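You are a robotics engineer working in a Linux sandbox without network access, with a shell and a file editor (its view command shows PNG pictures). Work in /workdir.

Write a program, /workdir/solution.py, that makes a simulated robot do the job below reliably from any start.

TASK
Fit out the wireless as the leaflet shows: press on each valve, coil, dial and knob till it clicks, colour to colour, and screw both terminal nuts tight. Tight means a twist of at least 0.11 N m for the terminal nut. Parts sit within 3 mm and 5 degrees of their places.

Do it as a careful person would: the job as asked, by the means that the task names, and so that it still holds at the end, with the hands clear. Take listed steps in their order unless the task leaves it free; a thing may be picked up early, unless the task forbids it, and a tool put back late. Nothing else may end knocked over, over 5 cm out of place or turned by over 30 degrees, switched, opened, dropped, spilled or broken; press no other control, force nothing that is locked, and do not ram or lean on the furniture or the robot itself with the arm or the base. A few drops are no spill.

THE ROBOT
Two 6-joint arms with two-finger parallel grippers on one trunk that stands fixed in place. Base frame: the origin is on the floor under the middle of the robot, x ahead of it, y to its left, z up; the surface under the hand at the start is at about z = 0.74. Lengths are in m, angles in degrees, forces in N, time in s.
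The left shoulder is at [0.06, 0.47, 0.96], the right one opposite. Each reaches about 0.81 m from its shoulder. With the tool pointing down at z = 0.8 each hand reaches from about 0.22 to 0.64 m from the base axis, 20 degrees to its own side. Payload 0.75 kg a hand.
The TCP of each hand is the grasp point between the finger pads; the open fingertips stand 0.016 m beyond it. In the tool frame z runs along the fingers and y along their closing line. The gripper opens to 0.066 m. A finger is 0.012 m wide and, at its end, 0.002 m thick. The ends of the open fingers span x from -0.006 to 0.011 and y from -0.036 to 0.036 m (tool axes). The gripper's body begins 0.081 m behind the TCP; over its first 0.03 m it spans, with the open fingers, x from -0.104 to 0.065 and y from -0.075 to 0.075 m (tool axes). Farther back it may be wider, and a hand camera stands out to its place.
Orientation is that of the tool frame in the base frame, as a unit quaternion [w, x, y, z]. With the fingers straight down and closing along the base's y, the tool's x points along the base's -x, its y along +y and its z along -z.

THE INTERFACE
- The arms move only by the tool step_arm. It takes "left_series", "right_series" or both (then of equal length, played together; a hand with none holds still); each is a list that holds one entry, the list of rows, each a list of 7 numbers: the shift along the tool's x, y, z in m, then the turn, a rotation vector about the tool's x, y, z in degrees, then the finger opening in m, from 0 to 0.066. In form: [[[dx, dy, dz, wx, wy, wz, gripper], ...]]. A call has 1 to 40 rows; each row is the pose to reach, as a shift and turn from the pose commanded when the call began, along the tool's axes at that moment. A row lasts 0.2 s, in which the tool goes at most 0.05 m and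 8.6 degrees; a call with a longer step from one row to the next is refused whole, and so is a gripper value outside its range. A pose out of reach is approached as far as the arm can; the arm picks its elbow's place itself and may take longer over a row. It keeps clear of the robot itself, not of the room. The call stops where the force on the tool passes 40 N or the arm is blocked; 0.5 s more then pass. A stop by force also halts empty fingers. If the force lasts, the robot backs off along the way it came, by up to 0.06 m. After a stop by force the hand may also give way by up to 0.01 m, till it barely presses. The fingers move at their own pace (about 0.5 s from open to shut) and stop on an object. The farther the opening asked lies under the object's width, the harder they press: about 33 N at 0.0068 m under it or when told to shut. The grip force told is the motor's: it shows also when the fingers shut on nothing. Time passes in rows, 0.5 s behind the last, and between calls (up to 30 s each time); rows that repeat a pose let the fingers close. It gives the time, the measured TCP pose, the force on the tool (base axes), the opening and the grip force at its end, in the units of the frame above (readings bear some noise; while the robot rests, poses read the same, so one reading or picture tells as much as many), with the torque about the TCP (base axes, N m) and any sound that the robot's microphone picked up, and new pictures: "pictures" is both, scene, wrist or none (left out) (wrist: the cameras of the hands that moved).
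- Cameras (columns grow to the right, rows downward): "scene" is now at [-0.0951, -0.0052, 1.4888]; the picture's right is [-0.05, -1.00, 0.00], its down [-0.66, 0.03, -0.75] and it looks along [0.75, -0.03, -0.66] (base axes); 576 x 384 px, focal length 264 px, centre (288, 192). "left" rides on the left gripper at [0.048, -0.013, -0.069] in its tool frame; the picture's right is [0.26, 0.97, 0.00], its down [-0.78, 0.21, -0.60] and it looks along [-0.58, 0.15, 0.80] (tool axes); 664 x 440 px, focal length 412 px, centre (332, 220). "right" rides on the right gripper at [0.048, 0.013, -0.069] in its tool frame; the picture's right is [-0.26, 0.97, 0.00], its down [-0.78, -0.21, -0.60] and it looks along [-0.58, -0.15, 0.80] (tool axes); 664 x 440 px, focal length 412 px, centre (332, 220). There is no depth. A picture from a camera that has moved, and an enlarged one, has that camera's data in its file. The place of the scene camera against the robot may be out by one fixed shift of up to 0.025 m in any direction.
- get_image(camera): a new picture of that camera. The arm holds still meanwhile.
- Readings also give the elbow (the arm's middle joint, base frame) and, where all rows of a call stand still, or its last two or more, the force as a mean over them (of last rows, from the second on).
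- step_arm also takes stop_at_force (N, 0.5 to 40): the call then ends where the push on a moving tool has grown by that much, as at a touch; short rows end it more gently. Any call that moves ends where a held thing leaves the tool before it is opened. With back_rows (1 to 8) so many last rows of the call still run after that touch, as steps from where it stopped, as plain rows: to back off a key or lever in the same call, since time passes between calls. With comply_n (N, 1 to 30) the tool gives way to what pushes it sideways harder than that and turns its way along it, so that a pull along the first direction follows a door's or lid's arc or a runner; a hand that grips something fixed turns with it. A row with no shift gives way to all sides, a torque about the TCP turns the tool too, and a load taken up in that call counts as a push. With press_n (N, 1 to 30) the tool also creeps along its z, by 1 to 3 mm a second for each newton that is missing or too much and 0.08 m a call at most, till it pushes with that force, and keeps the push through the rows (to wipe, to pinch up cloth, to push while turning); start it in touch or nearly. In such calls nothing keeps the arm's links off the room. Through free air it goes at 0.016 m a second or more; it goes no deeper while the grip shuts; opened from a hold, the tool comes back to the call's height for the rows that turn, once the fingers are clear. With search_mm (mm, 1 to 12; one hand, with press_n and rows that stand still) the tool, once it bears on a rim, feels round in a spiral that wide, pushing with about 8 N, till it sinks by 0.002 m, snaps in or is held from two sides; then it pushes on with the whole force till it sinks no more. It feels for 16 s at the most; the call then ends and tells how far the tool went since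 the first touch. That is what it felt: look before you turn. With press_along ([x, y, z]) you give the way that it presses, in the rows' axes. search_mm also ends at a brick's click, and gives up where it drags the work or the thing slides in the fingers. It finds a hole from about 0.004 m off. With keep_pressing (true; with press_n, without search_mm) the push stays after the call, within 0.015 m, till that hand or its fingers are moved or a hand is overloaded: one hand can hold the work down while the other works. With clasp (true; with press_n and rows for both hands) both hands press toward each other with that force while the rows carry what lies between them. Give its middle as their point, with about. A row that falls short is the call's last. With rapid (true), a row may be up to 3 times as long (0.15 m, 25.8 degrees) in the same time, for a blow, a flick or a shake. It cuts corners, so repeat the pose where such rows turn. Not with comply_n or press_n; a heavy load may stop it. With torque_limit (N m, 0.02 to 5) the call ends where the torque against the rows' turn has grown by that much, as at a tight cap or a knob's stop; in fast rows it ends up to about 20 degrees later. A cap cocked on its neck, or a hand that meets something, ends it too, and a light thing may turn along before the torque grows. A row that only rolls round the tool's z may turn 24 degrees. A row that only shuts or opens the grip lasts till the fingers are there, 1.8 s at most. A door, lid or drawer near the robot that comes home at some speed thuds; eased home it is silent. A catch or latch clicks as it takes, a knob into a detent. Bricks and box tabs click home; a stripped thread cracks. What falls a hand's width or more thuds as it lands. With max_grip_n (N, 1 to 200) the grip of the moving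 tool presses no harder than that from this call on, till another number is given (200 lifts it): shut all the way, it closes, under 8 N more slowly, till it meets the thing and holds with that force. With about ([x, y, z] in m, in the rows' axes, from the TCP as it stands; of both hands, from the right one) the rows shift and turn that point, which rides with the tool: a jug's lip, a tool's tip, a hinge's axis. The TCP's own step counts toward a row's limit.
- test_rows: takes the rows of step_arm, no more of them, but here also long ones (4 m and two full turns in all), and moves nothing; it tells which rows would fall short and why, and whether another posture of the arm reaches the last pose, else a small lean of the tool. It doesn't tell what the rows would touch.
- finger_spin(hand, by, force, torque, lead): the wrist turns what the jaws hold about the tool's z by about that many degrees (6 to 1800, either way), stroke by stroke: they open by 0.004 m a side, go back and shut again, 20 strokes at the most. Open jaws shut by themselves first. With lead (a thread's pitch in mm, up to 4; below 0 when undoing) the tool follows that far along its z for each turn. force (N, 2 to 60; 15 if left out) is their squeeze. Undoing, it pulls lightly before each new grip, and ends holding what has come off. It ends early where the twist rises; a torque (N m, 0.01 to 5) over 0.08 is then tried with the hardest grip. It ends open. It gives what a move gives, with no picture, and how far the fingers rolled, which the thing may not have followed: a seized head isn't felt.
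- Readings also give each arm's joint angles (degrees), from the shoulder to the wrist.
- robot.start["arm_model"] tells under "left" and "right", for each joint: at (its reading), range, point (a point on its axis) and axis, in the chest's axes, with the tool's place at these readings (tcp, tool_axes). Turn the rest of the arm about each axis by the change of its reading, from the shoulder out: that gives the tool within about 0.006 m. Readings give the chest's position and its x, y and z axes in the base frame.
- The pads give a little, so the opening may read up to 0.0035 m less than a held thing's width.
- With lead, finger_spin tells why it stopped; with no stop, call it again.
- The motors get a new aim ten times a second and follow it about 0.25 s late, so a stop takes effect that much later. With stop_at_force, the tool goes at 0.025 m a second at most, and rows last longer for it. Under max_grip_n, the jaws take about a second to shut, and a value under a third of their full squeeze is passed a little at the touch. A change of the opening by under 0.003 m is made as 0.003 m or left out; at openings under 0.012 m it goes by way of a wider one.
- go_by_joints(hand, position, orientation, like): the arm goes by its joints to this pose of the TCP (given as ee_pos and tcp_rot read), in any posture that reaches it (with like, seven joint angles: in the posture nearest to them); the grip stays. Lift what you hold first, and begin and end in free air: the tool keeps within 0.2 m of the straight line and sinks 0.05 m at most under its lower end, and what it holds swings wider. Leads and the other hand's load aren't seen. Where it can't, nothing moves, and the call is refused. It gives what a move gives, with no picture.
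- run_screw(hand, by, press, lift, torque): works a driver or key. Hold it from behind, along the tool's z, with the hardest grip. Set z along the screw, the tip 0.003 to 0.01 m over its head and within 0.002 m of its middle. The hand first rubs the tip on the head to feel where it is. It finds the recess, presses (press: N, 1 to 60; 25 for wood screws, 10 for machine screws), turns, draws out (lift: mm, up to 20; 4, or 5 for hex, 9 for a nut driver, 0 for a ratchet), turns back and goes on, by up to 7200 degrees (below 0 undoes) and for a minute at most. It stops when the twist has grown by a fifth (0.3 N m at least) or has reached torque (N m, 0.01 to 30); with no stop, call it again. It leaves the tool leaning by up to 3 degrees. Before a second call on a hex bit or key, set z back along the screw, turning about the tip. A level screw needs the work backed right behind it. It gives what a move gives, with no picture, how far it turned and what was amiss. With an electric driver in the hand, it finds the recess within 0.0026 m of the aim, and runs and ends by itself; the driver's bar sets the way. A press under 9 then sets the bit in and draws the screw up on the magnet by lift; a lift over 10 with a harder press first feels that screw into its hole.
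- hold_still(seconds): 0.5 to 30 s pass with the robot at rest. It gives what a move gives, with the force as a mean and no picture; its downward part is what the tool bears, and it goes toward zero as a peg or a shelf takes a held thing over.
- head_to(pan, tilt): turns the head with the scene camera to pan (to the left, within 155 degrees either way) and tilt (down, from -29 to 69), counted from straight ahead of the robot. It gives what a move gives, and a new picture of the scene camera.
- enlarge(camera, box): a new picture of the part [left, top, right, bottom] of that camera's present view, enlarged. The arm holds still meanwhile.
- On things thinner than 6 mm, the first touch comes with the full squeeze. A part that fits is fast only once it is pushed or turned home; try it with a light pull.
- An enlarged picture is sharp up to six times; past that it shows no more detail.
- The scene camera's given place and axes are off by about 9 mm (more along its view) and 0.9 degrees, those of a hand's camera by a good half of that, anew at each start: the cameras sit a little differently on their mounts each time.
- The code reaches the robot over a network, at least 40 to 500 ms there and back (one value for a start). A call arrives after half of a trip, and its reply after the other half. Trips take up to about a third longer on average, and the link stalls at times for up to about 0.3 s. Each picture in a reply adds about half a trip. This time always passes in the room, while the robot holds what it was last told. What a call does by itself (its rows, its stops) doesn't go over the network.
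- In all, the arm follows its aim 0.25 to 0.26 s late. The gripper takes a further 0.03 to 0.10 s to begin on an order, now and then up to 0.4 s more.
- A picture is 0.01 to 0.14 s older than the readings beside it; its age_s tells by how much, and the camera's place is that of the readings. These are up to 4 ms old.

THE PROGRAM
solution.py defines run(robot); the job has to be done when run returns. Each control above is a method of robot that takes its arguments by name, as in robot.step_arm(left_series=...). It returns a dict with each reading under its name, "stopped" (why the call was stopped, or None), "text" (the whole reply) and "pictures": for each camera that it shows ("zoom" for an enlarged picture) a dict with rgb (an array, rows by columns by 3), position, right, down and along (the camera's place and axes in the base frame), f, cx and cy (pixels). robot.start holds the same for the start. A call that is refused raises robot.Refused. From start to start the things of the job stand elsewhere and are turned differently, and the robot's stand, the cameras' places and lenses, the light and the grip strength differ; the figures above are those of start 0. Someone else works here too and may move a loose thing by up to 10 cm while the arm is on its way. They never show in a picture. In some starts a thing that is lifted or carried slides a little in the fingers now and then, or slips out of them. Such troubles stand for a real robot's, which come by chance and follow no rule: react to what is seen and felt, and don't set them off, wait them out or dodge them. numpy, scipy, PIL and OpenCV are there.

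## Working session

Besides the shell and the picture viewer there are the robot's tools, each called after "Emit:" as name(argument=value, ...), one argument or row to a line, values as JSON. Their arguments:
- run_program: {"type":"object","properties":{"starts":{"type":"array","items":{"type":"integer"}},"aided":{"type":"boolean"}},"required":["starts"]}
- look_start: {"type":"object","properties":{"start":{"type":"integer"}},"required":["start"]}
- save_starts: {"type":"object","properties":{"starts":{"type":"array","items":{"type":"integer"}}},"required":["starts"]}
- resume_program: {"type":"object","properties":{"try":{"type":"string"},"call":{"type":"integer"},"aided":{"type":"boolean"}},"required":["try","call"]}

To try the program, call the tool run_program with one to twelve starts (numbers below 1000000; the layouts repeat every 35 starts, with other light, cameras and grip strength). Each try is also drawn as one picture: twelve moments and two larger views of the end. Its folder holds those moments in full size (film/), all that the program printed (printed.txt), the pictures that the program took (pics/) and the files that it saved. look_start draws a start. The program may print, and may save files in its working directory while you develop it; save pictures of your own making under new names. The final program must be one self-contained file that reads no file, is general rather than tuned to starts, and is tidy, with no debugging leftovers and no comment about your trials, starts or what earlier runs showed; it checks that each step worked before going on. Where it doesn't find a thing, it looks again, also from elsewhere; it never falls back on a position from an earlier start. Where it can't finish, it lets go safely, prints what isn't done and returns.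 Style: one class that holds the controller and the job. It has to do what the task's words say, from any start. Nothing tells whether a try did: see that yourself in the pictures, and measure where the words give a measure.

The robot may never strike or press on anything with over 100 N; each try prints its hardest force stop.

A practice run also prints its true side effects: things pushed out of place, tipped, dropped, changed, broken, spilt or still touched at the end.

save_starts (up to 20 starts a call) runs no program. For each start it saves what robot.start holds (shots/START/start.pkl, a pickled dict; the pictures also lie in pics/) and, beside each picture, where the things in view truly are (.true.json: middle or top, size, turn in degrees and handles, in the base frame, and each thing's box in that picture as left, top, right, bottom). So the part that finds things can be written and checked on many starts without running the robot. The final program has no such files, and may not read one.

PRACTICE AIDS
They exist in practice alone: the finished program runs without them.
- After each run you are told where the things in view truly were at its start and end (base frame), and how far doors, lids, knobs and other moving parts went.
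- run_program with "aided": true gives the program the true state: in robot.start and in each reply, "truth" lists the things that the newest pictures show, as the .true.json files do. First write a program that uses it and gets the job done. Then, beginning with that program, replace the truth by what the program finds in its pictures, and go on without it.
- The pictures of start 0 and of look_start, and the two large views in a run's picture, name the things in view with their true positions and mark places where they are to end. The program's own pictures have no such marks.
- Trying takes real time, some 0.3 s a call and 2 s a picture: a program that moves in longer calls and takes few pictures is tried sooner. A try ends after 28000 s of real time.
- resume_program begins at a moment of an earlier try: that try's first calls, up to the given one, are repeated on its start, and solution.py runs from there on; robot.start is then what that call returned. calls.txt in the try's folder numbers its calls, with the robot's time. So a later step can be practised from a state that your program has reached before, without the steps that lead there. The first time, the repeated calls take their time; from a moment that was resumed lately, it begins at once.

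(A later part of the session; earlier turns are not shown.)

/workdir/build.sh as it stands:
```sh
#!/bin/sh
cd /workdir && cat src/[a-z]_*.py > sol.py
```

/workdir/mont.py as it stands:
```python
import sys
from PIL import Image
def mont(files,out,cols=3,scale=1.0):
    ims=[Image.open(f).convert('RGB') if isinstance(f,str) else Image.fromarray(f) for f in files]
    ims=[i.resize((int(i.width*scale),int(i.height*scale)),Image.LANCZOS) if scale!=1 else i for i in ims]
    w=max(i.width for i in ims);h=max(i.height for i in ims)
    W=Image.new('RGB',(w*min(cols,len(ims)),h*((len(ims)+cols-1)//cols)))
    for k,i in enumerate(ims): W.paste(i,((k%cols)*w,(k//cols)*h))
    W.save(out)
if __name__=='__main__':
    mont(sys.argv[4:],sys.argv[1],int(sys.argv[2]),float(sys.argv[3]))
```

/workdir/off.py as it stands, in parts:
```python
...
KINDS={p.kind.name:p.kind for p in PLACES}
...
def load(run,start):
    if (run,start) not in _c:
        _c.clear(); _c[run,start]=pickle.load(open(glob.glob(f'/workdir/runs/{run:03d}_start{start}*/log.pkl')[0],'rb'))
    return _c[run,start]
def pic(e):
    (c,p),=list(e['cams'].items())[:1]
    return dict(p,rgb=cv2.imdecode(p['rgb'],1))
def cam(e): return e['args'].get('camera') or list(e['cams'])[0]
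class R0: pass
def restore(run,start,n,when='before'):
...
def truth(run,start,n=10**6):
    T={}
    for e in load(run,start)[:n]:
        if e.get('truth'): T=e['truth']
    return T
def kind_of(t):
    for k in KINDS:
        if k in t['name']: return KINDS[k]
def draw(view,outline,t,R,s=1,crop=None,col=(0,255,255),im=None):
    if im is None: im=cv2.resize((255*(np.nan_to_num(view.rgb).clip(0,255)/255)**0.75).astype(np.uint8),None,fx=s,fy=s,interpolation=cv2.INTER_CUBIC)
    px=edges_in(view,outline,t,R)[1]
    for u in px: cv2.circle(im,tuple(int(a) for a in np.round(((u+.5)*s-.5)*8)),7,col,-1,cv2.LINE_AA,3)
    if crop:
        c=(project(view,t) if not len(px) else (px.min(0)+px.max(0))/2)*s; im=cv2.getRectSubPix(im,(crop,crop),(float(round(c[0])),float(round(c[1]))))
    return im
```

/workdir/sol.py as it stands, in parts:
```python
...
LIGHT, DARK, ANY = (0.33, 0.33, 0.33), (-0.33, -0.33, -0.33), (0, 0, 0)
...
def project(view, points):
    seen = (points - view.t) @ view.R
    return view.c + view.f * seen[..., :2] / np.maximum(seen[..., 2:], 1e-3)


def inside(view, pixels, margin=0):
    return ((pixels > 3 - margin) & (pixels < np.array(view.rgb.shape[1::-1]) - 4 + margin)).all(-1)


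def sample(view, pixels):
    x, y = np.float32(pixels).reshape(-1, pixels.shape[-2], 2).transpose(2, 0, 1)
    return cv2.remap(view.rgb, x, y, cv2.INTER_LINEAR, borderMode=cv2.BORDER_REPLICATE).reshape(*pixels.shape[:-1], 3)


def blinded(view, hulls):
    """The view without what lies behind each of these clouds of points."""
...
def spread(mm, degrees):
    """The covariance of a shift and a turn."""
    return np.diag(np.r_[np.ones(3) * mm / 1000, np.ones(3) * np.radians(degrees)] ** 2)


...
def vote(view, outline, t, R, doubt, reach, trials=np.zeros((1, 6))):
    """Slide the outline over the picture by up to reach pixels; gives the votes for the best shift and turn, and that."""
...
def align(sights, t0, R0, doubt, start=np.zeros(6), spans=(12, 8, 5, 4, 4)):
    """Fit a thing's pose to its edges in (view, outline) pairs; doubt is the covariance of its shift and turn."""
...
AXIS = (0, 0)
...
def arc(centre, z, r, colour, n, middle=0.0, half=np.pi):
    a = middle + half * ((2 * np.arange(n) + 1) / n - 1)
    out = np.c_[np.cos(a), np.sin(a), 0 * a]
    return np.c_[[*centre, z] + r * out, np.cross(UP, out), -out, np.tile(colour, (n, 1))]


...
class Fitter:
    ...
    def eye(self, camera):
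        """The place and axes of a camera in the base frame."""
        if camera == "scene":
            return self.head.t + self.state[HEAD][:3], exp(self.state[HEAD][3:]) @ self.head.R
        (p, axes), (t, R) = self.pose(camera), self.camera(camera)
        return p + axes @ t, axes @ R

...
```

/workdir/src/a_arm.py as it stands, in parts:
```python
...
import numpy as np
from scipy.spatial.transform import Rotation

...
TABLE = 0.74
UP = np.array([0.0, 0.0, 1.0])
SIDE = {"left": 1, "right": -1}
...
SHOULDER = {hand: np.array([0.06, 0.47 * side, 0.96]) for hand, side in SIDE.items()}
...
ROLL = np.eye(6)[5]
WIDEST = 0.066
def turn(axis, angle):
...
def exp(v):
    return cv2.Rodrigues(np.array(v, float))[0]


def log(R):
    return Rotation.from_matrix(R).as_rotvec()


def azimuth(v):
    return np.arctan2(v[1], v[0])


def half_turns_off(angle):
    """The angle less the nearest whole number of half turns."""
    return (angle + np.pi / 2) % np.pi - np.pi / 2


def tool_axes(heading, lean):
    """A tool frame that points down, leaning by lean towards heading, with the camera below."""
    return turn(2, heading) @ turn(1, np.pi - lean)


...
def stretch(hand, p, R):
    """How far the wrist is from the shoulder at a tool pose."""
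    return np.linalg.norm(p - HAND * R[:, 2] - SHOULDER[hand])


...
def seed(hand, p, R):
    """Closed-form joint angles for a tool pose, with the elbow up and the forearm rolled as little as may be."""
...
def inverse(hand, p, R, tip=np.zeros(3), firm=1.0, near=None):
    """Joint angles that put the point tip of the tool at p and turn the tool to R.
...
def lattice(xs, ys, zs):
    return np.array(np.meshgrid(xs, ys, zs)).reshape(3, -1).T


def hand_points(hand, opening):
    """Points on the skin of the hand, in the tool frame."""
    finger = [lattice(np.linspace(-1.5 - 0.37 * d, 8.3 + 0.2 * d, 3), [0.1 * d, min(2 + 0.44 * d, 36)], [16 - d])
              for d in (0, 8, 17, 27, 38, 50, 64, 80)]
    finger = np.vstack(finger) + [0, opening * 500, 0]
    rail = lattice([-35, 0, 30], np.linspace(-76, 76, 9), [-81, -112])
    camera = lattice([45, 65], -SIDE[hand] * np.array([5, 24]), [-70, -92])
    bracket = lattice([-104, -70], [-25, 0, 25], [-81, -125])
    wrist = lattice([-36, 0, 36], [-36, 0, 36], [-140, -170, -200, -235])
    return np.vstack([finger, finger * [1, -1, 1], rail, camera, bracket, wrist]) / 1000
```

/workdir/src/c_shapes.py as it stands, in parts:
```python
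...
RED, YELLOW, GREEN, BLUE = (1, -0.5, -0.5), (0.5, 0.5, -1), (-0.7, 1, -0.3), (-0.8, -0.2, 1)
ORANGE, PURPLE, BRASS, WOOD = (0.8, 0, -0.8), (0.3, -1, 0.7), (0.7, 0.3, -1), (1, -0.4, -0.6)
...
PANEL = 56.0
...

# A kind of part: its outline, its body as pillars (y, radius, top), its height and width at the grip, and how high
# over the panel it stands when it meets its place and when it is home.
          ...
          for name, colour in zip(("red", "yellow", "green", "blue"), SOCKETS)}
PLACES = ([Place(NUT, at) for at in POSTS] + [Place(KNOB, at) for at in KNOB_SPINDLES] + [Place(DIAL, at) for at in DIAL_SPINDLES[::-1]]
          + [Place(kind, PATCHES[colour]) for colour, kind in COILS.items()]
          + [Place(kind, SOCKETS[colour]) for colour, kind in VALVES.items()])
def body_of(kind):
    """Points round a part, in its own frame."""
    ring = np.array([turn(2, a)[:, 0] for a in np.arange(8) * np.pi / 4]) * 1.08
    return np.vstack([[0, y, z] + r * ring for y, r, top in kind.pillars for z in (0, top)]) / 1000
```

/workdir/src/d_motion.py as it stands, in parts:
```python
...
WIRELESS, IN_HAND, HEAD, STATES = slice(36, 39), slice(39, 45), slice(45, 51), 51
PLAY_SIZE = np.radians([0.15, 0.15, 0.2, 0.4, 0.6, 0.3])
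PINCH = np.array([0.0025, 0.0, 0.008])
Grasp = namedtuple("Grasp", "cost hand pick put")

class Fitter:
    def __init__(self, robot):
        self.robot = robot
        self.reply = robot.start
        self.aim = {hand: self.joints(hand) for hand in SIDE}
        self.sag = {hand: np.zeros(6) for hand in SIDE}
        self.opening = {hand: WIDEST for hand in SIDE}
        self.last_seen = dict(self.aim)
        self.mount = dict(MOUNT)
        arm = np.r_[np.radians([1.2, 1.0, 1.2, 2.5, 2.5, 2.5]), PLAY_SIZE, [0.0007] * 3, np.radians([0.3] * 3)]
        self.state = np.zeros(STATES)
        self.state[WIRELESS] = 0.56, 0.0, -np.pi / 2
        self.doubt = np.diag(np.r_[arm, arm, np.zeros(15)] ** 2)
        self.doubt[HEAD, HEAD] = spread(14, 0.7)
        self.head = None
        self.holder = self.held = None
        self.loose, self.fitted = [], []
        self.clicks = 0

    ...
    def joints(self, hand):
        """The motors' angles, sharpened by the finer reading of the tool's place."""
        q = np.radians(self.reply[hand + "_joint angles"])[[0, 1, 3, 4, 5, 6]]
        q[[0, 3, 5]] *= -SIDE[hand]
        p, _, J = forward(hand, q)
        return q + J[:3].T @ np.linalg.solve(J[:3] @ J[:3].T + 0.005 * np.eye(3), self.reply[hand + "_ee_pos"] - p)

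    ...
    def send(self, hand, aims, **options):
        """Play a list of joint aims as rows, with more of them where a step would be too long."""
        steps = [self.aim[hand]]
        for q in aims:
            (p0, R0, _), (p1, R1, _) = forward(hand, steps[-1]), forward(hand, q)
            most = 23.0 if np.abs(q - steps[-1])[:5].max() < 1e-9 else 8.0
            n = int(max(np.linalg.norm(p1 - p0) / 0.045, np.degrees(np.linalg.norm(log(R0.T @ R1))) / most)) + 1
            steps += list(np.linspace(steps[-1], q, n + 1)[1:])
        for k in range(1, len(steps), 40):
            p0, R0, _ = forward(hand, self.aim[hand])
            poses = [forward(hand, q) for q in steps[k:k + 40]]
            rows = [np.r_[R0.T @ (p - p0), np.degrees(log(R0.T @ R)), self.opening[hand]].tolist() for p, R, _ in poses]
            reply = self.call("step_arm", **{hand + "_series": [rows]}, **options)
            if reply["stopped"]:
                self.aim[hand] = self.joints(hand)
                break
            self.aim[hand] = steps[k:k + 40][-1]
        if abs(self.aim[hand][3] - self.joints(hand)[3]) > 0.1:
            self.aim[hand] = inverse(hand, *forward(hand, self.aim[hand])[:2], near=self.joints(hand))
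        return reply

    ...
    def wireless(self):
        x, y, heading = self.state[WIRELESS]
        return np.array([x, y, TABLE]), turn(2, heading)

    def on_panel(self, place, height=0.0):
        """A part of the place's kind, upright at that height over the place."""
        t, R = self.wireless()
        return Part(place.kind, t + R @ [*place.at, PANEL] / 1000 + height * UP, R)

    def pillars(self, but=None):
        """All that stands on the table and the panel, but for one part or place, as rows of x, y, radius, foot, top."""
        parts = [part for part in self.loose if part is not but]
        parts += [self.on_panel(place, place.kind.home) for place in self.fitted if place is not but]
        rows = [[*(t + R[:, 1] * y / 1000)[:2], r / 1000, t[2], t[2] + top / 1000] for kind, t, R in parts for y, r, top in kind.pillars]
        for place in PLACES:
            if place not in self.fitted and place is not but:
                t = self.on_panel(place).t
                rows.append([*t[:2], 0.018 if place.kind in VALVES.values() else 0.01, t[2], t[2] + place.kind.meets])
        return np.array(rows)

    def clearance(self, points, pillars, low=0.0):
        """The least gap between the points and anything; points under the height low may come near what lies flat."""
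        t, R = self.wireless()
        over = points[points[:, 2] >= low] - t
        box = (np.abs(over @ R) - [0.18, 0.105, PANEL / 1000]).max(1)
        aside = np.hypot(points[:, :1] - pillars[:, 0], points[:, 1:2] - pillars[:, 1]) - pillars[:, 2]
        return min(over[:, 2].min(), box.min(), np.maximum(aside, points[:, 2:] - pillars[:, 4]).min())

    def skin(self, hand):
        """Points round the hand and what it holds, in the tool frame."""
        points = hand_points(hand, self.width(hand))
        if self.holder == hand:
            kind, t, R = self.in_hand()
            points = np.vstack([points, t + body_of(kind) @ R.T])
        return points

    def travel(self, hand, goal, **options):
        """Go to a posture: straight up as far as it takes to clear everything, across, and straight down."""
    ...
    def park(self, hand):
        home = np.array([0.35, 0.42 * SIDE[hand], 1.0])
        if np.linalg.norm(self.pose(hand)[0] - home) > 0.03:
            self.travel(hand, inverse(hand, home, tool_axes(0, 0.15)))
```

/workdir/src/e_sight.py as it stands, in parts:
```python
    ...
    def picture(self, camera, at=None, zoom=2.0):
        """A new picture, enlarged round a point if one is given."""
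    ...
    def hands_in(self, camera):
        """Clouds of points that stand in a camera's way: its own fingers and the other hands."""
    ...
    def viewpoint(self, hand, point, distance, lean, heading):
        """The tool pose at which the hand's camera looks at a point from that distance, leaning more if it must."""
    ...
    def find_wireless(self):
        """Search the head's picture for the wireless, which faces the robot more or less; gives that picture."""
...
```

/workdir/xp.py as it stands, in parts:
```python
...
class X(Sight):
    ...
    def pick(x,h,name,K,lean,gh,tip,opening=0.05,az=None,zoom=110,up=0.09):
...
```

View /workdir/v/a.png

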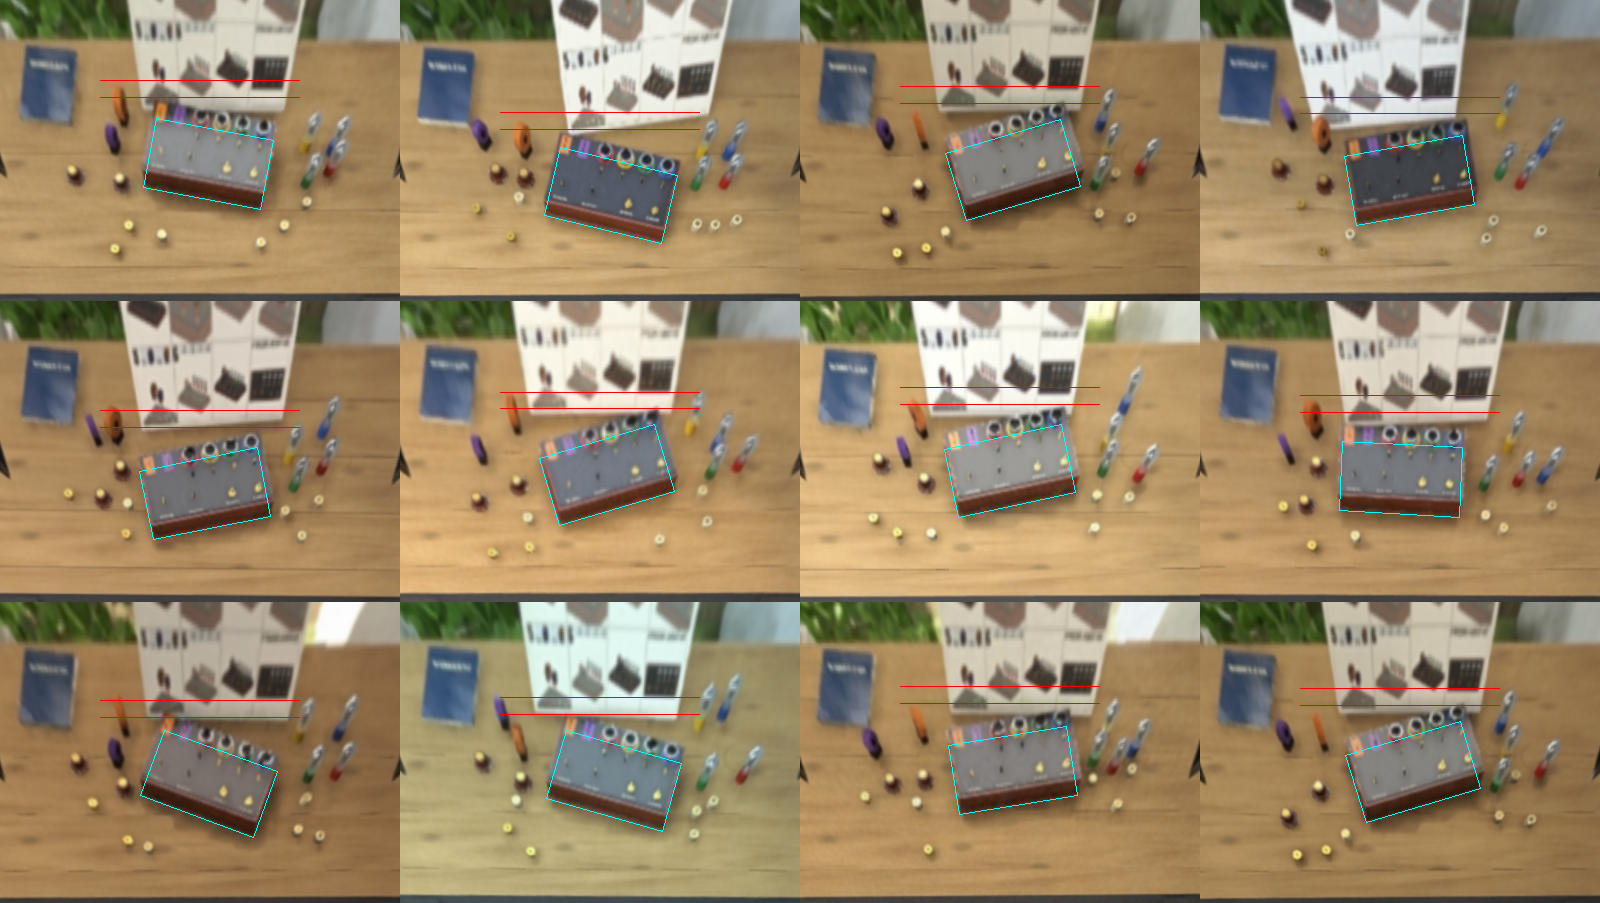

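```bash
cd /workdir && python3 - <<'E'
def sub(f,a,b,n=1):
    s=open(f).read(); assert s.count(a)>=1,(f,a); open(f,'w').write(s.replace(a,b) if n==0 else s.replace(a,b,n))
C='src/c_shapes.py'
s=open(C).read()
a=s.index('# A kind of part'); b=s.index('PLACES = ')
s=s[:a]+'''# A kind of part: its outline; its body as pillars (y, radius, top); a ring on it (radius, height) and that ring's
# tint against the table (lighter, redder, bluer); its height and width at the grip; and how high over the panel it
# stands when it meets its place and when it is home.
Kind = namedtuple("Kind", "name outline pillars ring tint grip width meets home flat", defaults=[False])
Part = namedtuple("Part", "kind t R")
Place = namedtuple("Place", "kind at")

NUT = Kind("terminal nut", nut_outline, ((0, 13, 16),), (12.5, 11), (-0.68, 0.21, -0.72), 0.0125, 0.025, 0.017, 0.004)
KNOB = Kind("knob", knob_outline, ((0, 13, 19),), (10.3, 19), (0.48, -0.14, 0.23), 0.013, 0.025, 0.0135, 0.0005)
DIAL = Kind("dial", dial_outline, ((0, 17, 24), (0, 28.5, 5)), (16.5, 12), (-0.8, 0.25, 0.0), 0.017, 0.032, 0.0135, 0.0005)
COILS = {colour: Kind(name + " coil", partial(coil_outline, colour, r), tuple((y, 11, 16 + 2 * r) for y in np.linspace(10 - r, r - 10, 4)),
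                      (6, 16 + 1.63 * r), tint, 0.02 + r / 1000, 0.019, 0.012, 0.0, True)
         for name, colour, r, tint in (("purple", PURPLE, 22, (-0.35, 0.17, 0.79)), ("orange", ORANGE, 29, (-0.38, 0.38, -0.58)))}
VALVES = {colour: Kind(name + " valve", partial(valve_outline, colour), ((0, 19.5, 88),), (15, 14), tint, 0.06, 0.036, 0.011, 0.0)
          for name, colour, tint in (("red", RED, (-0.85, 0.89, -0.36)), ("yellow", YELLOW, (-0.42, 0.05, -0.98)),
                                     ("green", GREEN, (-0.78, -0.62, 0.04)), ("blue", BLUE, (-0.6, -0.46, 1.0)))}
'''+s[b:]
s+='''

def likeness(view, kind, feet, table):
    """How well the colours fit a part of that kind that stands at each of these points."""
    (r, z), towards = kind.ring, azimuth((view.t - feet).T)[:, None] + [-0.9, -0.45, 0, 0.45, 0.9]
    ring = feet[:, None] + np.stack([r * np.cos(towards), r * np.sin(towards), z + 0 * towards], 2) / 1000
    pixels = project(view, ring)
    tint = np.log((sample(view, pixels) + 12) / (table + 12)) @ np.transpose([LIGHT, (1, -1, 0), (-0.5, -0.5, 1)])
    match = np.exp(-0.5 * (((tint - kind.tint) / [0.33, 0.17, 0.25]) ** 2).sum(2))
    return (np.nan_to_num(match) * inside(view, pixels)).mean(1)


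def settle(view, part, mm, degrees):
    """Fit a standing part from a guess that is so far out; gives how well it fits and the part, or None if it is out of view."""
    kind, t, R = part
    whole = len(kind.outline((view.t - t) @ R * 1000))
    doubt = spread([mm, mm, 2], [0.4, 0.4, min(degrees, 15) if kind.flat else 0.01])
    turns = np.arange(-(degrees // 15), degrees // 15 + 1) * np.radians(15) if kind.flat else [0]
    reach = min(96, 2.5 * mm / 1000 * view.f / np.linalg.norm(t - view.t))
    fit = align([(view, kind.outline)], t, R, doubt, vote(view, kind.outline, t, R, doubt, reach, np.outer(turns, ROLL))[1], (5, 4, 3, 3))
    if fit.count > 0.55 * whole:
        return fit.agree, Part(kind, fit.t, turn(2, azimuth(fit.R[:, 0])))


def spot(view, kinds, feet):
    """The parts of these kinds that seem to stand at any of these points, each with its score."""
    table, found = np.nanmedian(sample(view, project(view, feet[feet[:, 2] == feet[:, 2].min()][::40])), axis=0), []
    for kind in kinds:
        match = np.concatenate([likeness(view, kind, chunk, table) for chunk in np.array_split(feet, 4)])
        for _ in range(25):
            t = feet[match.argmax()]
            if match.max() < 0.35:
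                break
            match[np.linalg.norm(feet - t, axis=1) < 0.02] = 0
            agree, part = settle(view, Part(kind, t, turn(2, -np.pi / 2)), 8, 90) or (0, None)
            if agree > 0.6 and (alike := likeness(view, kind, part.t[None], table)[0]) > 0.2:
                found.append((agree + 0.15 * alike, part))
    return found
'''
open(C,'w').write(s)
M='src/d_motion.py'
s=open(M).read()
a=s.index('    def clearance('); b=s.index('    def skin(')
s=s[:a]+'''    def clearance(self, points, pillars, slack=0.0):
        """The least gap between the points and anything; slack lets each come nearer to what lies flat under it."""
        t, R = self.wireless()
        (x, y, z), back = (points - t).T, max(0.15, np.abs(R[0, :2]) @ FOOTPRINT + 0.01)
        chassis = np.maximum((np.abs((points - t) @ R[:, :2]) - FOOTPRINT).max(1), z + slack - PANEL / 1000)
        leaflet = np.maximum(0.9 * (back - x) + 0.42 * z, np.abs(y) - 0.21)
        trunk = np.maximum(points[:, 0] - 0.21, z - 0.1)
        aside = np.hypot(points[:, :1] - pillars[:, 0], points[:, 1:2] - pillars[:, 1]) - pillars[:, 2]
        return min(gaps.min() for gaps in (z + slack, chassis, leaflet, trunk, np.maximum(aside, points[:, 2:] - pillars[:, 4])))

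'''+s[b:]
s=s.replace('''Grasp = namedtuple("Grasp", "cost hand pick put")''','''FOOTPRINT = np.array([0.18, 0.105])
LEANS = np.radians(np.arange(0, 79, 3))
Grasp = namedtuple("Grasp", "cost hand part lean heading goal")''')
s=s.replace("PINCH = np.array([0.0025, 0.0, 0.008])","PINCH = np.array([0.002, 0.0, 0.008])")
s=s.replace('''            if reply["stopped"]:
                self.aim[hand] = self.joints(hand)
                break
''','''            if any("out of reach" in key for key in reply):
                self.aim[hand] = self.joints(hand) + self.sag[hand]
                raise RuntimeError(f"the {hand} hand fell short")
            if reply["stopped"]:
                self.aim[hand] = self.joints(hand)
                break
''')
s=s.replace("self.loose, self.fitted = [], []","self.loose, self.fitted, self.tight = [], [], []")
s=s.replace("        return np.array(rows)\n","        return np.array(rows).reshape(-1, 5)\n")
open(M,'w').write(s)
sub('src/a_arm.py',"rail = lattice([-35, 0, 30],","rail = lattice([-35, -13, 9, 30],")
E
cat > src/f_find.py <<'E'

    # ------------------------------------------------------------ finding the loose parts

    def clear_view(self, camera, picture):
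        """A view without the hands and the parts that are on the wireless."""
        fitted = [self.on_panel(place, place.kind.home) for place in self.fitted]
        return blinded(self.view(camera, picture), self.hands_in(camera) + [t + body_of(kind) @ R.T for kind, t, R in fitted])

    def ground(self, view):
        """The points of the table and the panel that a view shows."""
        (t, R), (rows, columns) = self.wireless(), view.rgb.shape[:2]
        pixels = lattice(np.arange(0, columns, 3), np.arange(0, rows, 3), [0])[:, :2]
        rays = np.c_[(pixels - view.c) / view.f, np.ones(len(pixels))] @ view.R.T
        rays /= np.minimum(rays[:, 2:], -1e-3)
        low, high = (np.c_[view.t[:2] + rays[:, :2] * (z - view.t[2]), np.full(len(rays), z)] for z in (TABLE, TABLE + PANEL / 1000))
        under, panel = ((np.abs((points - t) @ R[:, :2]) < FOOTPRINT).all(1) for points in (low, high))
        table = ~panel & ~under & (np.abs(low[:, :2] - [0.54, 0]) < [0.33, 0.58]).all(1)
        return np.vstack([low[table], high[panel]])

    def survey_views(self):
        """Views of the table, first from the head and then from the hands."""
        yield self.clear_view("scene", self.find_wireless())
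        for side in SIDE.values():
            yield self.clear_view("scene", self.picture("scene", np.array([0.5, 0.3 * side, TABLE]), 780 / self.head.f))
        for x, y, swing in ((0.62, 0.3, -30), (0.62, 0.32, 35), (0.42, 0.25, 0), (0.55, 0.05, 0)):
            for hand, side in SIDE.items():
                point = np.array([x, y * side, TABLE])
                if not self.missing(side if y > 0.1 and swing else 0):
                    continue
                heading = azimuth(point - SHOULDER[hand]) + np.radians(swing) * side
                self.travel(hand, inverse(hand, *self.viewpoint(hand, point, 0.34, 0.1, heading)))
                view = self.clear_view(hand, self.picture(hand))
                self.park(hand)
                yield view

    def missing(self, side=0):
        """The kinds of the parts that are neither on the wireless nor known on the table."""
        kinds = [place.kind for place in PLACES if place not in self.fitted]
        for part in self.loose:
            kinds.remove(part.kind)
        return kinds

    def survey(self):
        """Find all the loose parts anew."""
        for hand in SIDE:
            self.park(hand)
        kinds, found = {place.kind for place in PLACES if place not in self.fitted}, []
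        for count, view in enumerate(self.survey_views()):
            found += spot(view, kinds, self.ground(view))
            self.loose = []
            for _, part in sorted(found, key=lambda scored: -scored[0]):
                if part.kind in self.missing() and all(np.linalg.norm(part.t - other.t) > 0.022 for other in self.loose):
                    self.loose.append(part)
            if count >= 2 and not self.missing():
                break
E
python3 - <<'E'
s=open('/workdir/src/f_find.py').read()
s=s.replace('''                if not self.missing(side if y > 0.1 and swing else 0):
                    continue
''','').replace("def missing(self, side=0):","def missing(self):")
open('/workdir/src/f_find.py','w').write(s)
E
./build.sh; cat > t5.py <<'E'
from off import *
for st in (0,2,3,4,5,6,7,8,9,11,14,33):
    L=load(19,st); T=[t for t in truth(19,st) if kind_of(t)]; t0=time.time()
    f=restore(19,st,len(L)); f.park=lambda h:0
    views=[f.clear_view('scene',pic(e)) for e in L[-3:]]
    f.survey_views=lambda:views
    found=[]; o=sol.spot
    def sp(*a):
        r=o(*a); found.extend(r); return r
    sol.spot=sp; f.survey(); sol.spot=o
    def near(p):
        d=[(np.linalg.norm(p.t[:2]-x['centre'][:2]),x) for x in T if kind_of(x) is p.kind]; return min(d,key=lambda z:z[0])
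    print(st,'%.1fs'%(time.time()-t0),'missing',[k.name for k in f.missing()],'maxerr %.0f'%(1000*max(near(p)[0] for p in f.loose)),'yaw',[round(np.degrees(half_turns_off(azimuth(p.R[:,0])-np.radians(near(p)[1]['yaw'])))) for p in f.loose if p.kind.flat],
      'worst true',sorted((round(max(s for s,q in found if q.kind is p.kind and np.linalg.norm(q.t-p.t)<.01),2),p.kind.name) for p in f.loose)[0],'false',[(p.kind.name,round(s,2)) for s,p in found if near(p)[0]>0.02])
E
python3 t5.py 2>&1 | sed 's/np.float64//g'
```

```text
0 2.3s missing ['dial', 'dial'] maxerr 6 yaw [1, 0] worst true ((0.78), 'blue valve') false []
2 2.4s missing ['dial', 'dial'] maxerr 7 yaw [2, 2] worst true ((0.77), 'yellow valve') false [('knob', (0.74))]
3 2.0s missing ['dial', 'yellow valve'] maxerr 6 yaw [3, -2] worst true ((0.75), 'dial') false []
4 2.4s missing ['dial'] maxerr 11 yaw [2, 0] worst true ((0.83), 'blue valve') false []
5 2.3s missing [] maxerr 8 yaw [1, -3] worst true ((0.79), 'dial') false []
6 2.2s missing ['dial'] maxerr 11 yaw [-1, 8] worst true ((0.74), 'blue valve') false []
7 1.9s missing ['dial', 'dial'] maxerr 4 yaw [0, -1] worst true ((0.7), 'yellow valve') false []
8 2.0s missing [] maxerr 7 yaw [3, -1] worst true ((0.76), 'dial') false []
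9 1.8s missing ['dial'] maxerr 6 yaw [2, 2] worst true ((0.8), 'orange coil') false []
11 1.8s missing [] maxerr 9 yaw [-1, -1] worst true ((0.77), 'dial') false [('knob', (0.64))]
14 1.7s missing ['knob', 'dial', 'yellow valve'] maxerr 9 yaw [3, -5] worst true ((0.76), 'dial') false []
33 1.7s missing ['dial', 'yellow valve'] maxerr 6 yaw [3, -2] worst true ((0.75), 'dial') false []
```

```bash
cd /workdir && cat > t6.py <<'E'
from off import *
np.set_printoptions(precision=2)
rows={}; ims=[]
for st in (0,2,3,4,5,6,7,8,9,11,14,33):
    L=load(19,st); T=[t for t in truth(19,st) if kind_of(t)]
    for e in L:
        if not e['cams'] or e['name'] not in('get_image','enlarge'): continue
        f=restore(19,st,len(L)); c=cam(e); f.reply=[x for x in L[:e['n']] if 'left_ee_pos' in x][-1]
        view=f.clear_view(c,pic(e)); feet=f.ground(view)
        ref=np.nanmedian(sample(view,project(view,feet[feet[:,2]==TABLE][::40])),axis=0)
        if st==2 and c=='scene':
            print([(round(s,2),p.t) for s,p in spot(view,[KNOB],feet)])
        for x in T:
            k=kind_of(x); t=np.r_[x['centre'][:2],TABLE]
            if k is not DIAL and not(st==14 and k is KNOB): continue
            r=settle(view,Part(k,t,np.eye(3)),8,0)
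            if r and k is KNOB: print('knob',r[0],likeness(view,k,r[1].t[None],ref))
            if r and r[0]>.6 and k is DIAL:
                p=r[1]; a=azimuth(view.t-p.t)
                for ring in ((16.5,8),(16.5,12),(16.5,17),(16,21),(20,4.5),(13.5,24)):
                    P=p.t+arc(AXIS,ring[1],ring[0],ANY,5,a,1.12)[:,:3]/1000
                    rows.setdefault((ring,c=='scene'),[]).extend(np.log((sample(view,project(view,P))+12)/(ref+12))@np.transpose([LIGHT,(1,-1,0),(-.5,-.5,1)]))
for k in sorted(rows):
    r=np.array(rows[k]); print(k,len(r),np.nanmedian(r,axis=0),np.nanstd(r,axis=0))
E
python3 t6.py 2>&1 | sed 's/np.float64//g'
```

```text
[((0.96), array([ 0.42, -0.28,  0.74])), ((0.92), array([0.5 , 0.24, 0.74]))]
[((0.95), array([ 0.42, -0.28,  0.74])), ((0.92), array([0.5 , 0.24, 0.74]))]
[((0.93), array([0.5 , 0.24, 0.74]))]
[((0.96), array([ 0.42, -0.28,  0.74])), ((0.96), array([ 0.42, -0.34,  0.74])), ((0.94), array([ 0.43, -0.4 ,  0.74])), ((0.74), array([ 0.82, -0.07,  0.74]))]
knob 0.7313406186731408 [0.87]
knob 0.7607270581457565 [0.54]
knob 0.7924237878934064 [0.93]
knob 0.7731097111460018 [0.92]
knob 0.3616429272280508 [0.07]
knob 0.29253962634168396 [0.52]
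knob 0.3863262766992746 [0.02]
knob 0.31016197669840256 [0.04]
knob 0.7418722954650881 [0.96]
knob 0.719068979041888 [0.9]
knob 0.789776172494898 [0.85]
knob 0.7825266766516955 [0.97]
knob 0.7840293215039928 [0.91]
knob 0.7865082990974903 [0.89]
knob 0.7884112029469652 [0.89]
knob 0.8034911276388376 [0.94]
knob 0.7842148639775272 [0.99]
((13.5, 24), False) 60 [-0.06  0.06  0.17] [0.19 0.07 0.08]
((13.5, 24), True) 325 [-0.26  0.07  0.18] [0.13 0.05 0.06]
((16, 21), False) 60 [-1.01  0.29 -0.24] [0.18 0.05 0.09]
((16, 21), True) 325 [-1.14  0.32 -0.18] [0.16 0.06 0.09]
((16.5, 8), False) 60 [-1.14  0.32 -0.21] [0.2  0.1  0.17]
((16.5, 8), True) 325 [-1.09  0.27 -0.05] [0.18 0.09 0.13]
((16.5, 12), False) 60 [-1.22  0.3  -0.27] [0.19 0.07 0.09]
((16.5, 12), True) 325 [-1.32  0.35 -0.26] [0.15 0.06 0.1 ]
((16.5, 17), False) 60 [-1.12  0.29 -0.28] [0.19 0.06 0.08]
((16.5, 17), True) 325 [-1.26  0.34 -0.27] [0.12 0.05 0.07]
((20, 4.5), False) 60 [-0.52  0.17  0.07] [0.2  0.11 0.13]
((20, 4.5), True) 325 [-0.7   0.17  0.1 ] [0.14 0.09 0.11]
```

```bash
cd /workdir && python3 - <<'E'
def sub(f,a,b,n=1):
    s=open(f).read(); assert s.count(a)>=1,(f,a); open(f,'w').write(s.replace(a,b) if n==0 else s.replace(a,b,n))
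sub('src/c_shapes.py',"(16.5, 12), (-0.8, 0.25, 0.0)","(16.5, 14), (-1.25, 0.33, -0.26)")
sub('src/f_find.py',"""< [0.33, 0.58]).all(1)
""","""< [0.33, 0.58]).all(1)
        table &= (low[:, 0] < t[0] + 0.15) | (np.abs(low[:, 1] - t[1]) > 0.2)
""")
E
./build.sh; python3 t5.py 2>&1 | sed 's/np.float64//g' | cut -c1-150; python3 - <<'E'
from off import *
L=load(19,14); f=restore(19,14,len(L)); v=f.clear_view('scene',pic(L[-1]))
r=spot(v,list(KINDS.values()),f.ground(v)); im=None
for s,p in r: print(round(s,2),p.kind.name,p.t*1000); im=draw(v,p.kind.outline,p.t,p.R,3,im=im)
mont([im[:750,400:1300]],'v/a.png',1,1)
E
```

```text
0 1.7s missing [] maxerr 6 yaw [1, 0] worst true ((0.79), 'blue valve') false []
2 1.9s missing [] maxerr 7 yaw [2, 2] worst true ((0.77), 'yellow valve') false []
3 1.5s missing ['yellow valve'] maxerr 5 yaw [3, -2] worst true ((0.84), 'dial') false []
4 2.0s missing [] maxerr 11 yaw [2, 0] worst true ((0.83), 'blue valve') false []
5 1.8s missing [] maxerr 8 yaw [1, -3] worst true ((0.89), 'dial') false []
6 1.7s missing [] maxerr 11 yaw [-1, 8] worst true ((0.74), 'blue valve') false []
7 1.5s missing [] maxerr 4 yaw [0, -1] worst true ((0.7), 'yellow valve') false []
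8 1.8s missing [] maxerr 7 yaw [3, -1] worst true ((0.85), 'dial') false []
9 1.7s missing [] maxerr 6 yaw [2, 2] worst true ((0.8), 'orange coil') false []
11 1.7s missing [] maxerr 9 yaw [-1, -1] worst true ((0.78), 'orange coil') false []
14 1.5s missing ['yellow valve'] maxerr 9 yaw [3, -5] worst true ((0.77), 'orange coil') false []
33 1.5s missing ['yellow valve'] maxerr 5 yaw [3, -2] worst true ((0.84), 'dial') false []
0.94 knob [ 585.1 -385.8  739.1]
0.93 knob [ 482.8 -344.8  738.8]
0.92 knob [ 557.9 -270.8  738.9]
0.93 knob [ 483.7 -345.3  737.6]
0.87 red valve [ 597.1 -333.4  737.6]
0.88 green valve [ 618.2 -275.5  737.5]
0.88 green valve [ 617.1 -275.1  738.6]
0.85 blue valve [ 648.7 -393.9  737.8]
```

View /workdir/v/a.png

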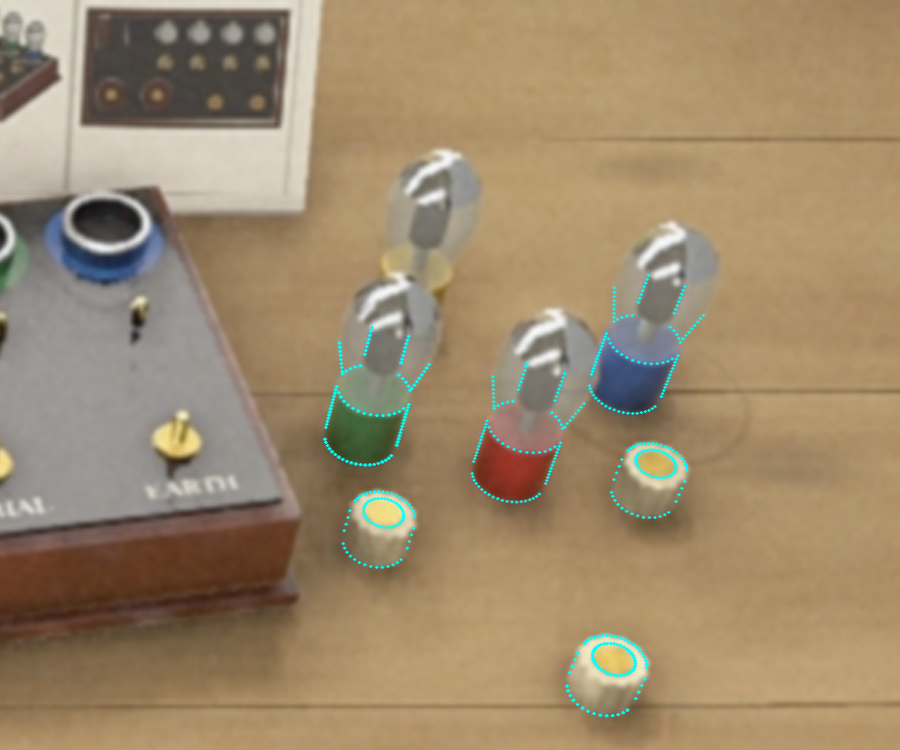

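```bash
cd /workdir && sed -i "s#_start{start}\*/log.pkl#_start{start}/log.pkl#" off.py && cat > src/g_plan.py <<'E'

    # ------------------------------------------------------------ planning

    def grip_pose(self, part, lean, heading):
        """The tool pose at which a part is held; a leaning hand holds it higher, to keep its tips off the ground."""
        R = tool_axes(heading, lean)
        return part.t + (part.kind.grip + 0.005 * min(lean, 0.5)) * UP - R @ PINCH, R

    def strain(self, hand, p, R, points, pillars):
        """The cost of a tool pose, from the arm's stretch, the wrist's twist and the room round the hand."""
        reach = stretch(hand, p, R)
        if not 0.26 < reach < 0.601:
            return np.inf
        gap, q = self.clearance(p + points @ R.T, pillars, 0.015 * (points[:, 2] > -0.012)), seed(hand, p, R)
        if gap < 0.001 or q[4] > 2.1:
            return np.inf
        return (max(0.0, reach - 0.53) / 0.025) ** 2 + (max(0.0, 0.016 - gap) / 0.003) ** 2 + 1.5 * q[3] ** 2

    def grips(self, hand, part, but=None, taking=False):
        """For each lean, the least cost of holding a part as it stands, and the heading that gives it."""
        radial, pillars = azimuth(part.t - SHOULDER[hand]), self.pillars(but)
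        points = hand_points(hand, min(WIDEST, part.kind.width + (0.016 if taking else 0.009)))
        if part.kind.flat:
            skews = np.radians(np.arange(-25, 26, 5) if taking else [0])
            headings, extra = half_turns_off(azimuth(part.R[:, 1])) + skews, (skews / 0.1) ** 2
        else:
            swings = np.radians(np.arange(-90, 91, 10))
            headings, extra = radial + swings, swings**2
        costs = np.array([[self.strain(hand, *self.grip_pose(part, lean, heading), points, pillars) for heading in headings]
                          for lean in LEANS]) + extra + LEANS[:, None] ** 2
        return costs.min(1), headings[costs.argmin(1)]

    def transfer(self, hand, part, pick, goal, put):
        """The best grasp for taking a part to where goal stands, given the grips at both ends."""
        k = (pick[0] + put[0]).argmin()
        if not part.kind.flat:
            goal = goal._replace(R=turn(2, put[1][k]))
        return Grasp(pick[0][k] + put[0][k], hand, part, LEANS[k], pick[1][k], goal)

    def free_spots(self, kind):
        """Parts of a kind at the roomiest spots before the wireless, where one may be set down to be taken afresh."""
        pillars, body = self.pillars(), body_of(kind) + 0.06 * UP
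        for ys in ((0.0, -0.04, 0.04), (0.1, 0.14, 0.18), (-0.1, -0.14, -0.18)):
            spots = lattice([0.32, 0.35, 0.38, 0.42], ys, [TABLE])
            room = [min(0.05, self.clearance(t + body * [1, 1, 0] + 0.001 * UP, pillars, 0.0 + 0)) for t in spots]
            yield spots, room

    def plan(self, place):
        """Choose a part for a place and a grasp that takes it there, or first to a spot where it is better got at."""
        parts = [part for part in self.loose if part.kind is place.kind]
        if not parts:
            raise RuntimeError(f"no {place.kind.name} is to be seen")
        places = [place] + [other for other in PLACES if other.kind is place.kind and other not in self.fitted + [place]]
        picks = [{hand: self.grips(hand, part, part, True) for hand in SIDE} for part in parts]
        puts = [{hand: self.grips(hand, self.on_panel(other, other.kind.home), other) for hand in SIDE} for other in places]
        spots = [(spot, {hand: self.grips(hand, spot, None, True) for hand in SIDE}) for spot in self.free_spots(place.kind)]

        def best(part, pick, goal, put):
            return min((self.transfer(hand, part, pick[hand], goal, put[hand]) for hand in SIDE), key=lambda grasp: grasp.cost)

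        def route(part, pick, other, put):
            goal = self.on_panel(other, other.kind.home)
            grasps = [best(part, pick, goal, put)]
            for spot, grips in spots:
                first = best(part, pick, spot, grips)
                grasps.append(first._replace(cost=first.cost + best(spot, grips, goal, put).cost + 12))
            return min(grasps, key=lambda grasp: grasp.cost)

        routes = [[route(part, pick, other, put) for part, pick in zip(parts, picks)] for other, put in zip(places, puts)]
        costs = np.minimum([[grasp.cost for grasp in row] for row in routes], 1e3)
        costs[0] = costs[0] * 1.1 - 1e4
        grasp = routes[0][linear_sum_assignment(costs)[1][0]]
        if grasp.cost == np.inf:
            raise RuntimeError(f"no hand can get at the {place.kind.name}")
        return grasp
E
python3 - <<'E'
s=open('/workdir/src/g_plan.py').read()
a=s.index('    def free_spots'); b=s.index('    def plan(')
s=s[:a]+'''    def free_spots(self, kind):
        """Parts of a kind at the roomiest spots before the wireless, where one may be set down to be taken afresh."""
        pillars, foot = self.pillars(), body_of(kind) * [1, 1, 0]
        for y in (0.0, 0.14, -0.14):
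            spots = lattice([0.38, 0.35, 0.32], y + np.array([0, 0.03, -0.03]), [TABLE])
            room = np.array([min(0.045, self.clearance(t + foot, pillars, 0.0, -1.0)) for t in spots])
            if room.max() > 0.025:
                yield Part(kind, spots[room.argmax()], turn(2, -np.pi / 2))

'''+s[b:]
s=s.replace("self.clearance(t + foot, pillars, 0.0, -1.0)","self.room(t + foot, pillars)")
open('/workdir/src/g_plan.py','w').write(s)
s=open('/workdir/src/d_motion.py').read()
s=s.replace('''    def skin(''','''    def room(self, points, pillars):
        """The least gap, seen from above, between the points and the wireless or a pillar."""
        t, R = self.wireless()
        aside = np.hypot(points[:, :1] - pillars[:, 0], points[:, 1:2] - pillars[:, 1]) - pillars[:, 2]
        return min(aside.min(), (np.abs((points - t) @ R[:, :2]) - FOOTPRINT).max(1).min())

    def skin(''')
open('/workdir/src/d_motion.py','w').write(s)
s=open('/workdir/src/a_arm.py').read()
s=s.replace("from scipy.spatial","from scipy.optimize import linear_sum_assignment\nfrom scipy.spatial")
open('/workdir/src/a_arm.py','w').write(s)
E
./build.sh; cat > t7.py <<'E'
from off import *
import json,sys
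def layout(n):
    r=R0(); r.start=pickle.load(open(f'shots/{n}/start.pkl','rb')); f=Fitter(r); T={}
    for g in glob.glob(f'shots/{n}/pics/*.true.json'):
        j=json.load(open(g)); j=j if isinstance(j,list) else j.get('things') or list(j.values())[0]
        for t in j: T[t['name'],tuple(t.get('centre') or t.get('middle'))]=t
    for (name,c),t in T.items():
        if 'wireless' in name: f.state[WIRELESS]=c[0],c[1],np.radians(t['yaw'])
        elif kind_of(t): f.loose.append(Part(kind_of(t),np.r_[c[:2],TABLE],turn(2,np.radians(t['yaw']))))
    return f
if __name__=='__main__':
  for n in map(int,sys.argv[1:]):
    f=layout(n); out=[]; t0=time.time()
    if f.missing(): out.append('MISSING %s'%[k.name for k in f.missing()])
    for place in PLACES:
        s=''
        for leg in range(3):
            try: g=f.plan(place)
            except RuntimeError as e: s+='X'; f.loose=[p for p in f.loose if p.kind is not place.kind or place.kind in(KNOB,NUT,DIAL)]; break
            f.loose=[p for p in f.loose if p is not g.part]
            s+='%s%d/%d'%(g.hand[0].upper(),round(np.degrees(g.lean)),g.cost)
            if g.goal.t[2]>TABLE+.01: break
            f.loose.append(g.goal); s+='>'
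        f.fitted.append(place); out.append(s)
    print(n,' '.join(out),'%.0fs'%(time.time()-t0),flush=True)
E
(python3 t7.py $(seq 0 17) > o1.txt 2>&1 &  python3 t7.py $(seq 18 34) > o2.txt 2>&1; wait); cat o1.txt o2.txt | cut -c1-220
```

```text
0 L51/4 L12/12>R12/0 L51/4 R45/2 R36/1 R24/0 L42/1 L30/0 L54/10 L51/10 R66/8 R45/8 R48/1 R36/0 10s
1 L51/4 R48/1 L51/6 R42/1 R30/0 R18/0 L42/1 L33/1 L60/11 L57/8 R66/6 R45/4 R42/1 R30/0 9s
2 L39/1 L48/3 L39/1 R24/0 R12/0 R12/0 L24/0 L15/0 L42/4 L39/2 R48/1 R27/2 R21/0 R15/0 10s
3 L51/2 L12/12>R12/0 L45/3 R48/3 R39/1 R30/0 L33/0 L15/0 L54/5 L33/9 R12/19>R66/6 R57/9 R51/2 R42/1 11s
4 L51/3 R51/9 L42/1 R36/1 R30/0 R21/0 L30/0 L12/0 L45/11 L36/3 R63/2 R51/2 R45/1 R39/1 9s
5 L48/1 L51/9 L33/0 R36/1 R27/0 R21/1 L21/0 L3/0 L36/26 L36/2 R60/2 R36/6 R42/1 R36/1 10s
6 L51/8 R51/6 L42/1 R42/1 R36/1 R33/0 L33/0 L15/0 L54/7 L45/5 R72/4 R48/8 R51/3 R48/3 9s
7 L51/8 L12/12>R15/0 L45/3 R45/2 R39/1 R33/0 L39/1 L21/0 L54/12 L48/20 R75/5 R63/12 R54/4 R54/4 10s
8 L48/1 L51/10 L42/1 R42/1 R33/0 R21/0 L27/0 L15/0 L42/6 L42/3 R66/5 R57/3 R45/1 R36/0 9s
9 L45/1 L48/3 L48/1 R33/1 R21/0 R9/0 L30/1 L24/0 L54/5 L48/9 R63/2 R42/2 R30/0 R33/0 10s
10 L51/5 R51/5 L45/4 R45/2 R39/1 R30/0 L39/0 L21/0 L48/11 L45/6 R72/5 R42/13 R51/2 R45/1 9s
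11 L45/2 R51/5 L51/2 R36/1 R21/1 R9/0 L36/0 L24/0 L48/19 L45/7 R63/2 R48/1 R33/0 R54/1 9s
12 L51/4 R51/4 L51/4 R42/1 R30/0 R18/0 L42/1 L24/4 L60/13 L57/8 R66/5 R54/5 R42/1 R60/2 9s
13 L51/6 R51/7 L51/3 R39/1 R27/0 R12/1 L39/0 L27/0 L51/12 L57/11 R66/4 R36/19 R42/1 R33/1 9s
14 L51/8 R51/6 L45/5 R51/12 R36/0 R27/1 L42/1 L24/0 L54/13 L48/11 R72/4 R45/14 R51/3 R45/2 9s
15 L51/7 L12/12>R18/0 L45/3 R48/2 R42/1 R36/0 L39/0 L18/0 L54/10 L39/5 R75/5 R72/8 R66/5 R54/5 10s
16 L48/2 L12/12>R12/0 L42/1 R45/2 R36/1 R21/0 L27/0 L12/0 L51/4 L39/6 R69/4 R60/12 R48/2 R42/1 10s
17 L51/2 R51/6 L36/2 R36/1 R24/3 R12/15 L27/0 L18/3 L39/5 L42/4 R66/3 R45/4 R42/1 R45/2 9s
18 L51/4 R39/1 L42/2 R48/3 R39/1 R15/10 L33/0 L18/0 L54/8 L39/5 R72/6 R45/9 R51/3 R45/2 9s
19 L51/6 R51/3 L42/2 R39/1 R36/0 R27/1 L36/0 L15/0 L48/9 L42/5 R63/3 R51/6 R48/3 R51/4 9s
20 L51/2 L12/12>R12/0 L48/3 R39/1 R27/0 R18/0 L36/0 L21/0 L48/19 L45/6 R66/3 R54/11 R42/1 R33/0 10s
21 L51/9 L12/12>R12/0 L42/3 R39/1 R33/0 R27/0 L39/0 L18/0 L48/23 L42/5 R66/3 R36/10 R48/2 R42/2 10s
22 L48/7 R51/9 L45/2 R33/1 R21/0 R15/0 L36/0 L18/0 L54/7 L42/5 R57/2 X R39/1 R63/3 10s
23 L51/3 L9/12>R9/0 R39/1 R30/0 R21/0 R15/0 L30/0 L12/0 L45/5 L33/3 R60/3 R30/5 R36/1 R30/0 10s
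24 L48/3 L51/12 L51/3 R45/2 R30/1 R21/0 L36/0 L27/0 L54/7 L57/7 R66/6 R57/5 R45/1 R51/1 9s
25 L51/2 L12/12>R12/0 L51/3 R45/2 R30/1 R21/0 L36/0 L27/0 L27/33>L54/9 L42/8 R66/6 R27/15>R60/2 R45/1 R36/0 11s
26 L45/2 L12/12>R12/0 L51/3 R36/1 R24/0 R15/0 L36/0 L24/0 L45/11 L48/6 R66/3 R51/1 R36/0 R48/1 10s
27 L51/5 R51/5 L42/2 R36/1 R24/0 R18/0 L33/0 L15/0 L51/8 L42/4 R60/2 R36/9 R39/1 R36/1 10s
28 L48/1 R51/3 L42/1 R45/2 R33/1 R24/0 L30/0 L18/0 L48/6 L39/11 R66/5 R27/15>R60/2 R48/1 R54/2 10s
29 L42/1 L48/4 L42/1 R36/1 R24/0 R12/0 L27/0 L15/0 L33/35 L42/3 R66/3 R36/6 R36/0 R54/2 10s
30 L45/1 R48/1 L42/2 R36/0 R24/0 R0/15 L30/0 L18/0 L54/12 L45/5 R63/2 R42/3 R36/0 R51/1 10s
31 L48/5 L12/12>R12/0 L51/3 R39/1 R27/0 R18/0 L39/0 L24/0 L48/9 L48/5 R66/3 R39/4 R39/1 R33/0 10s
32 L51/3 L12/12>R12/0 L42/1 R39/1 R30/0 R18/1 L33/0 L12/0 L42/7 L39/5 R66/3 R36/11 R45/2 R42/1 10s
33 R51/8 L12/12>R18/0 L45/4 R51/14 R39/1 R36/0 L42/1 L21/0 L60/13 L45/8 R63/4 R72/7 R54/5 R51/4 10s
34 L48/2 L12/12>R12/0 L48/2 R39/1 R24/0 R15/0 L33/0 L21/0 L54/7 L42/5 R66/3 R48/9 R39/0 R30/0 10s
```

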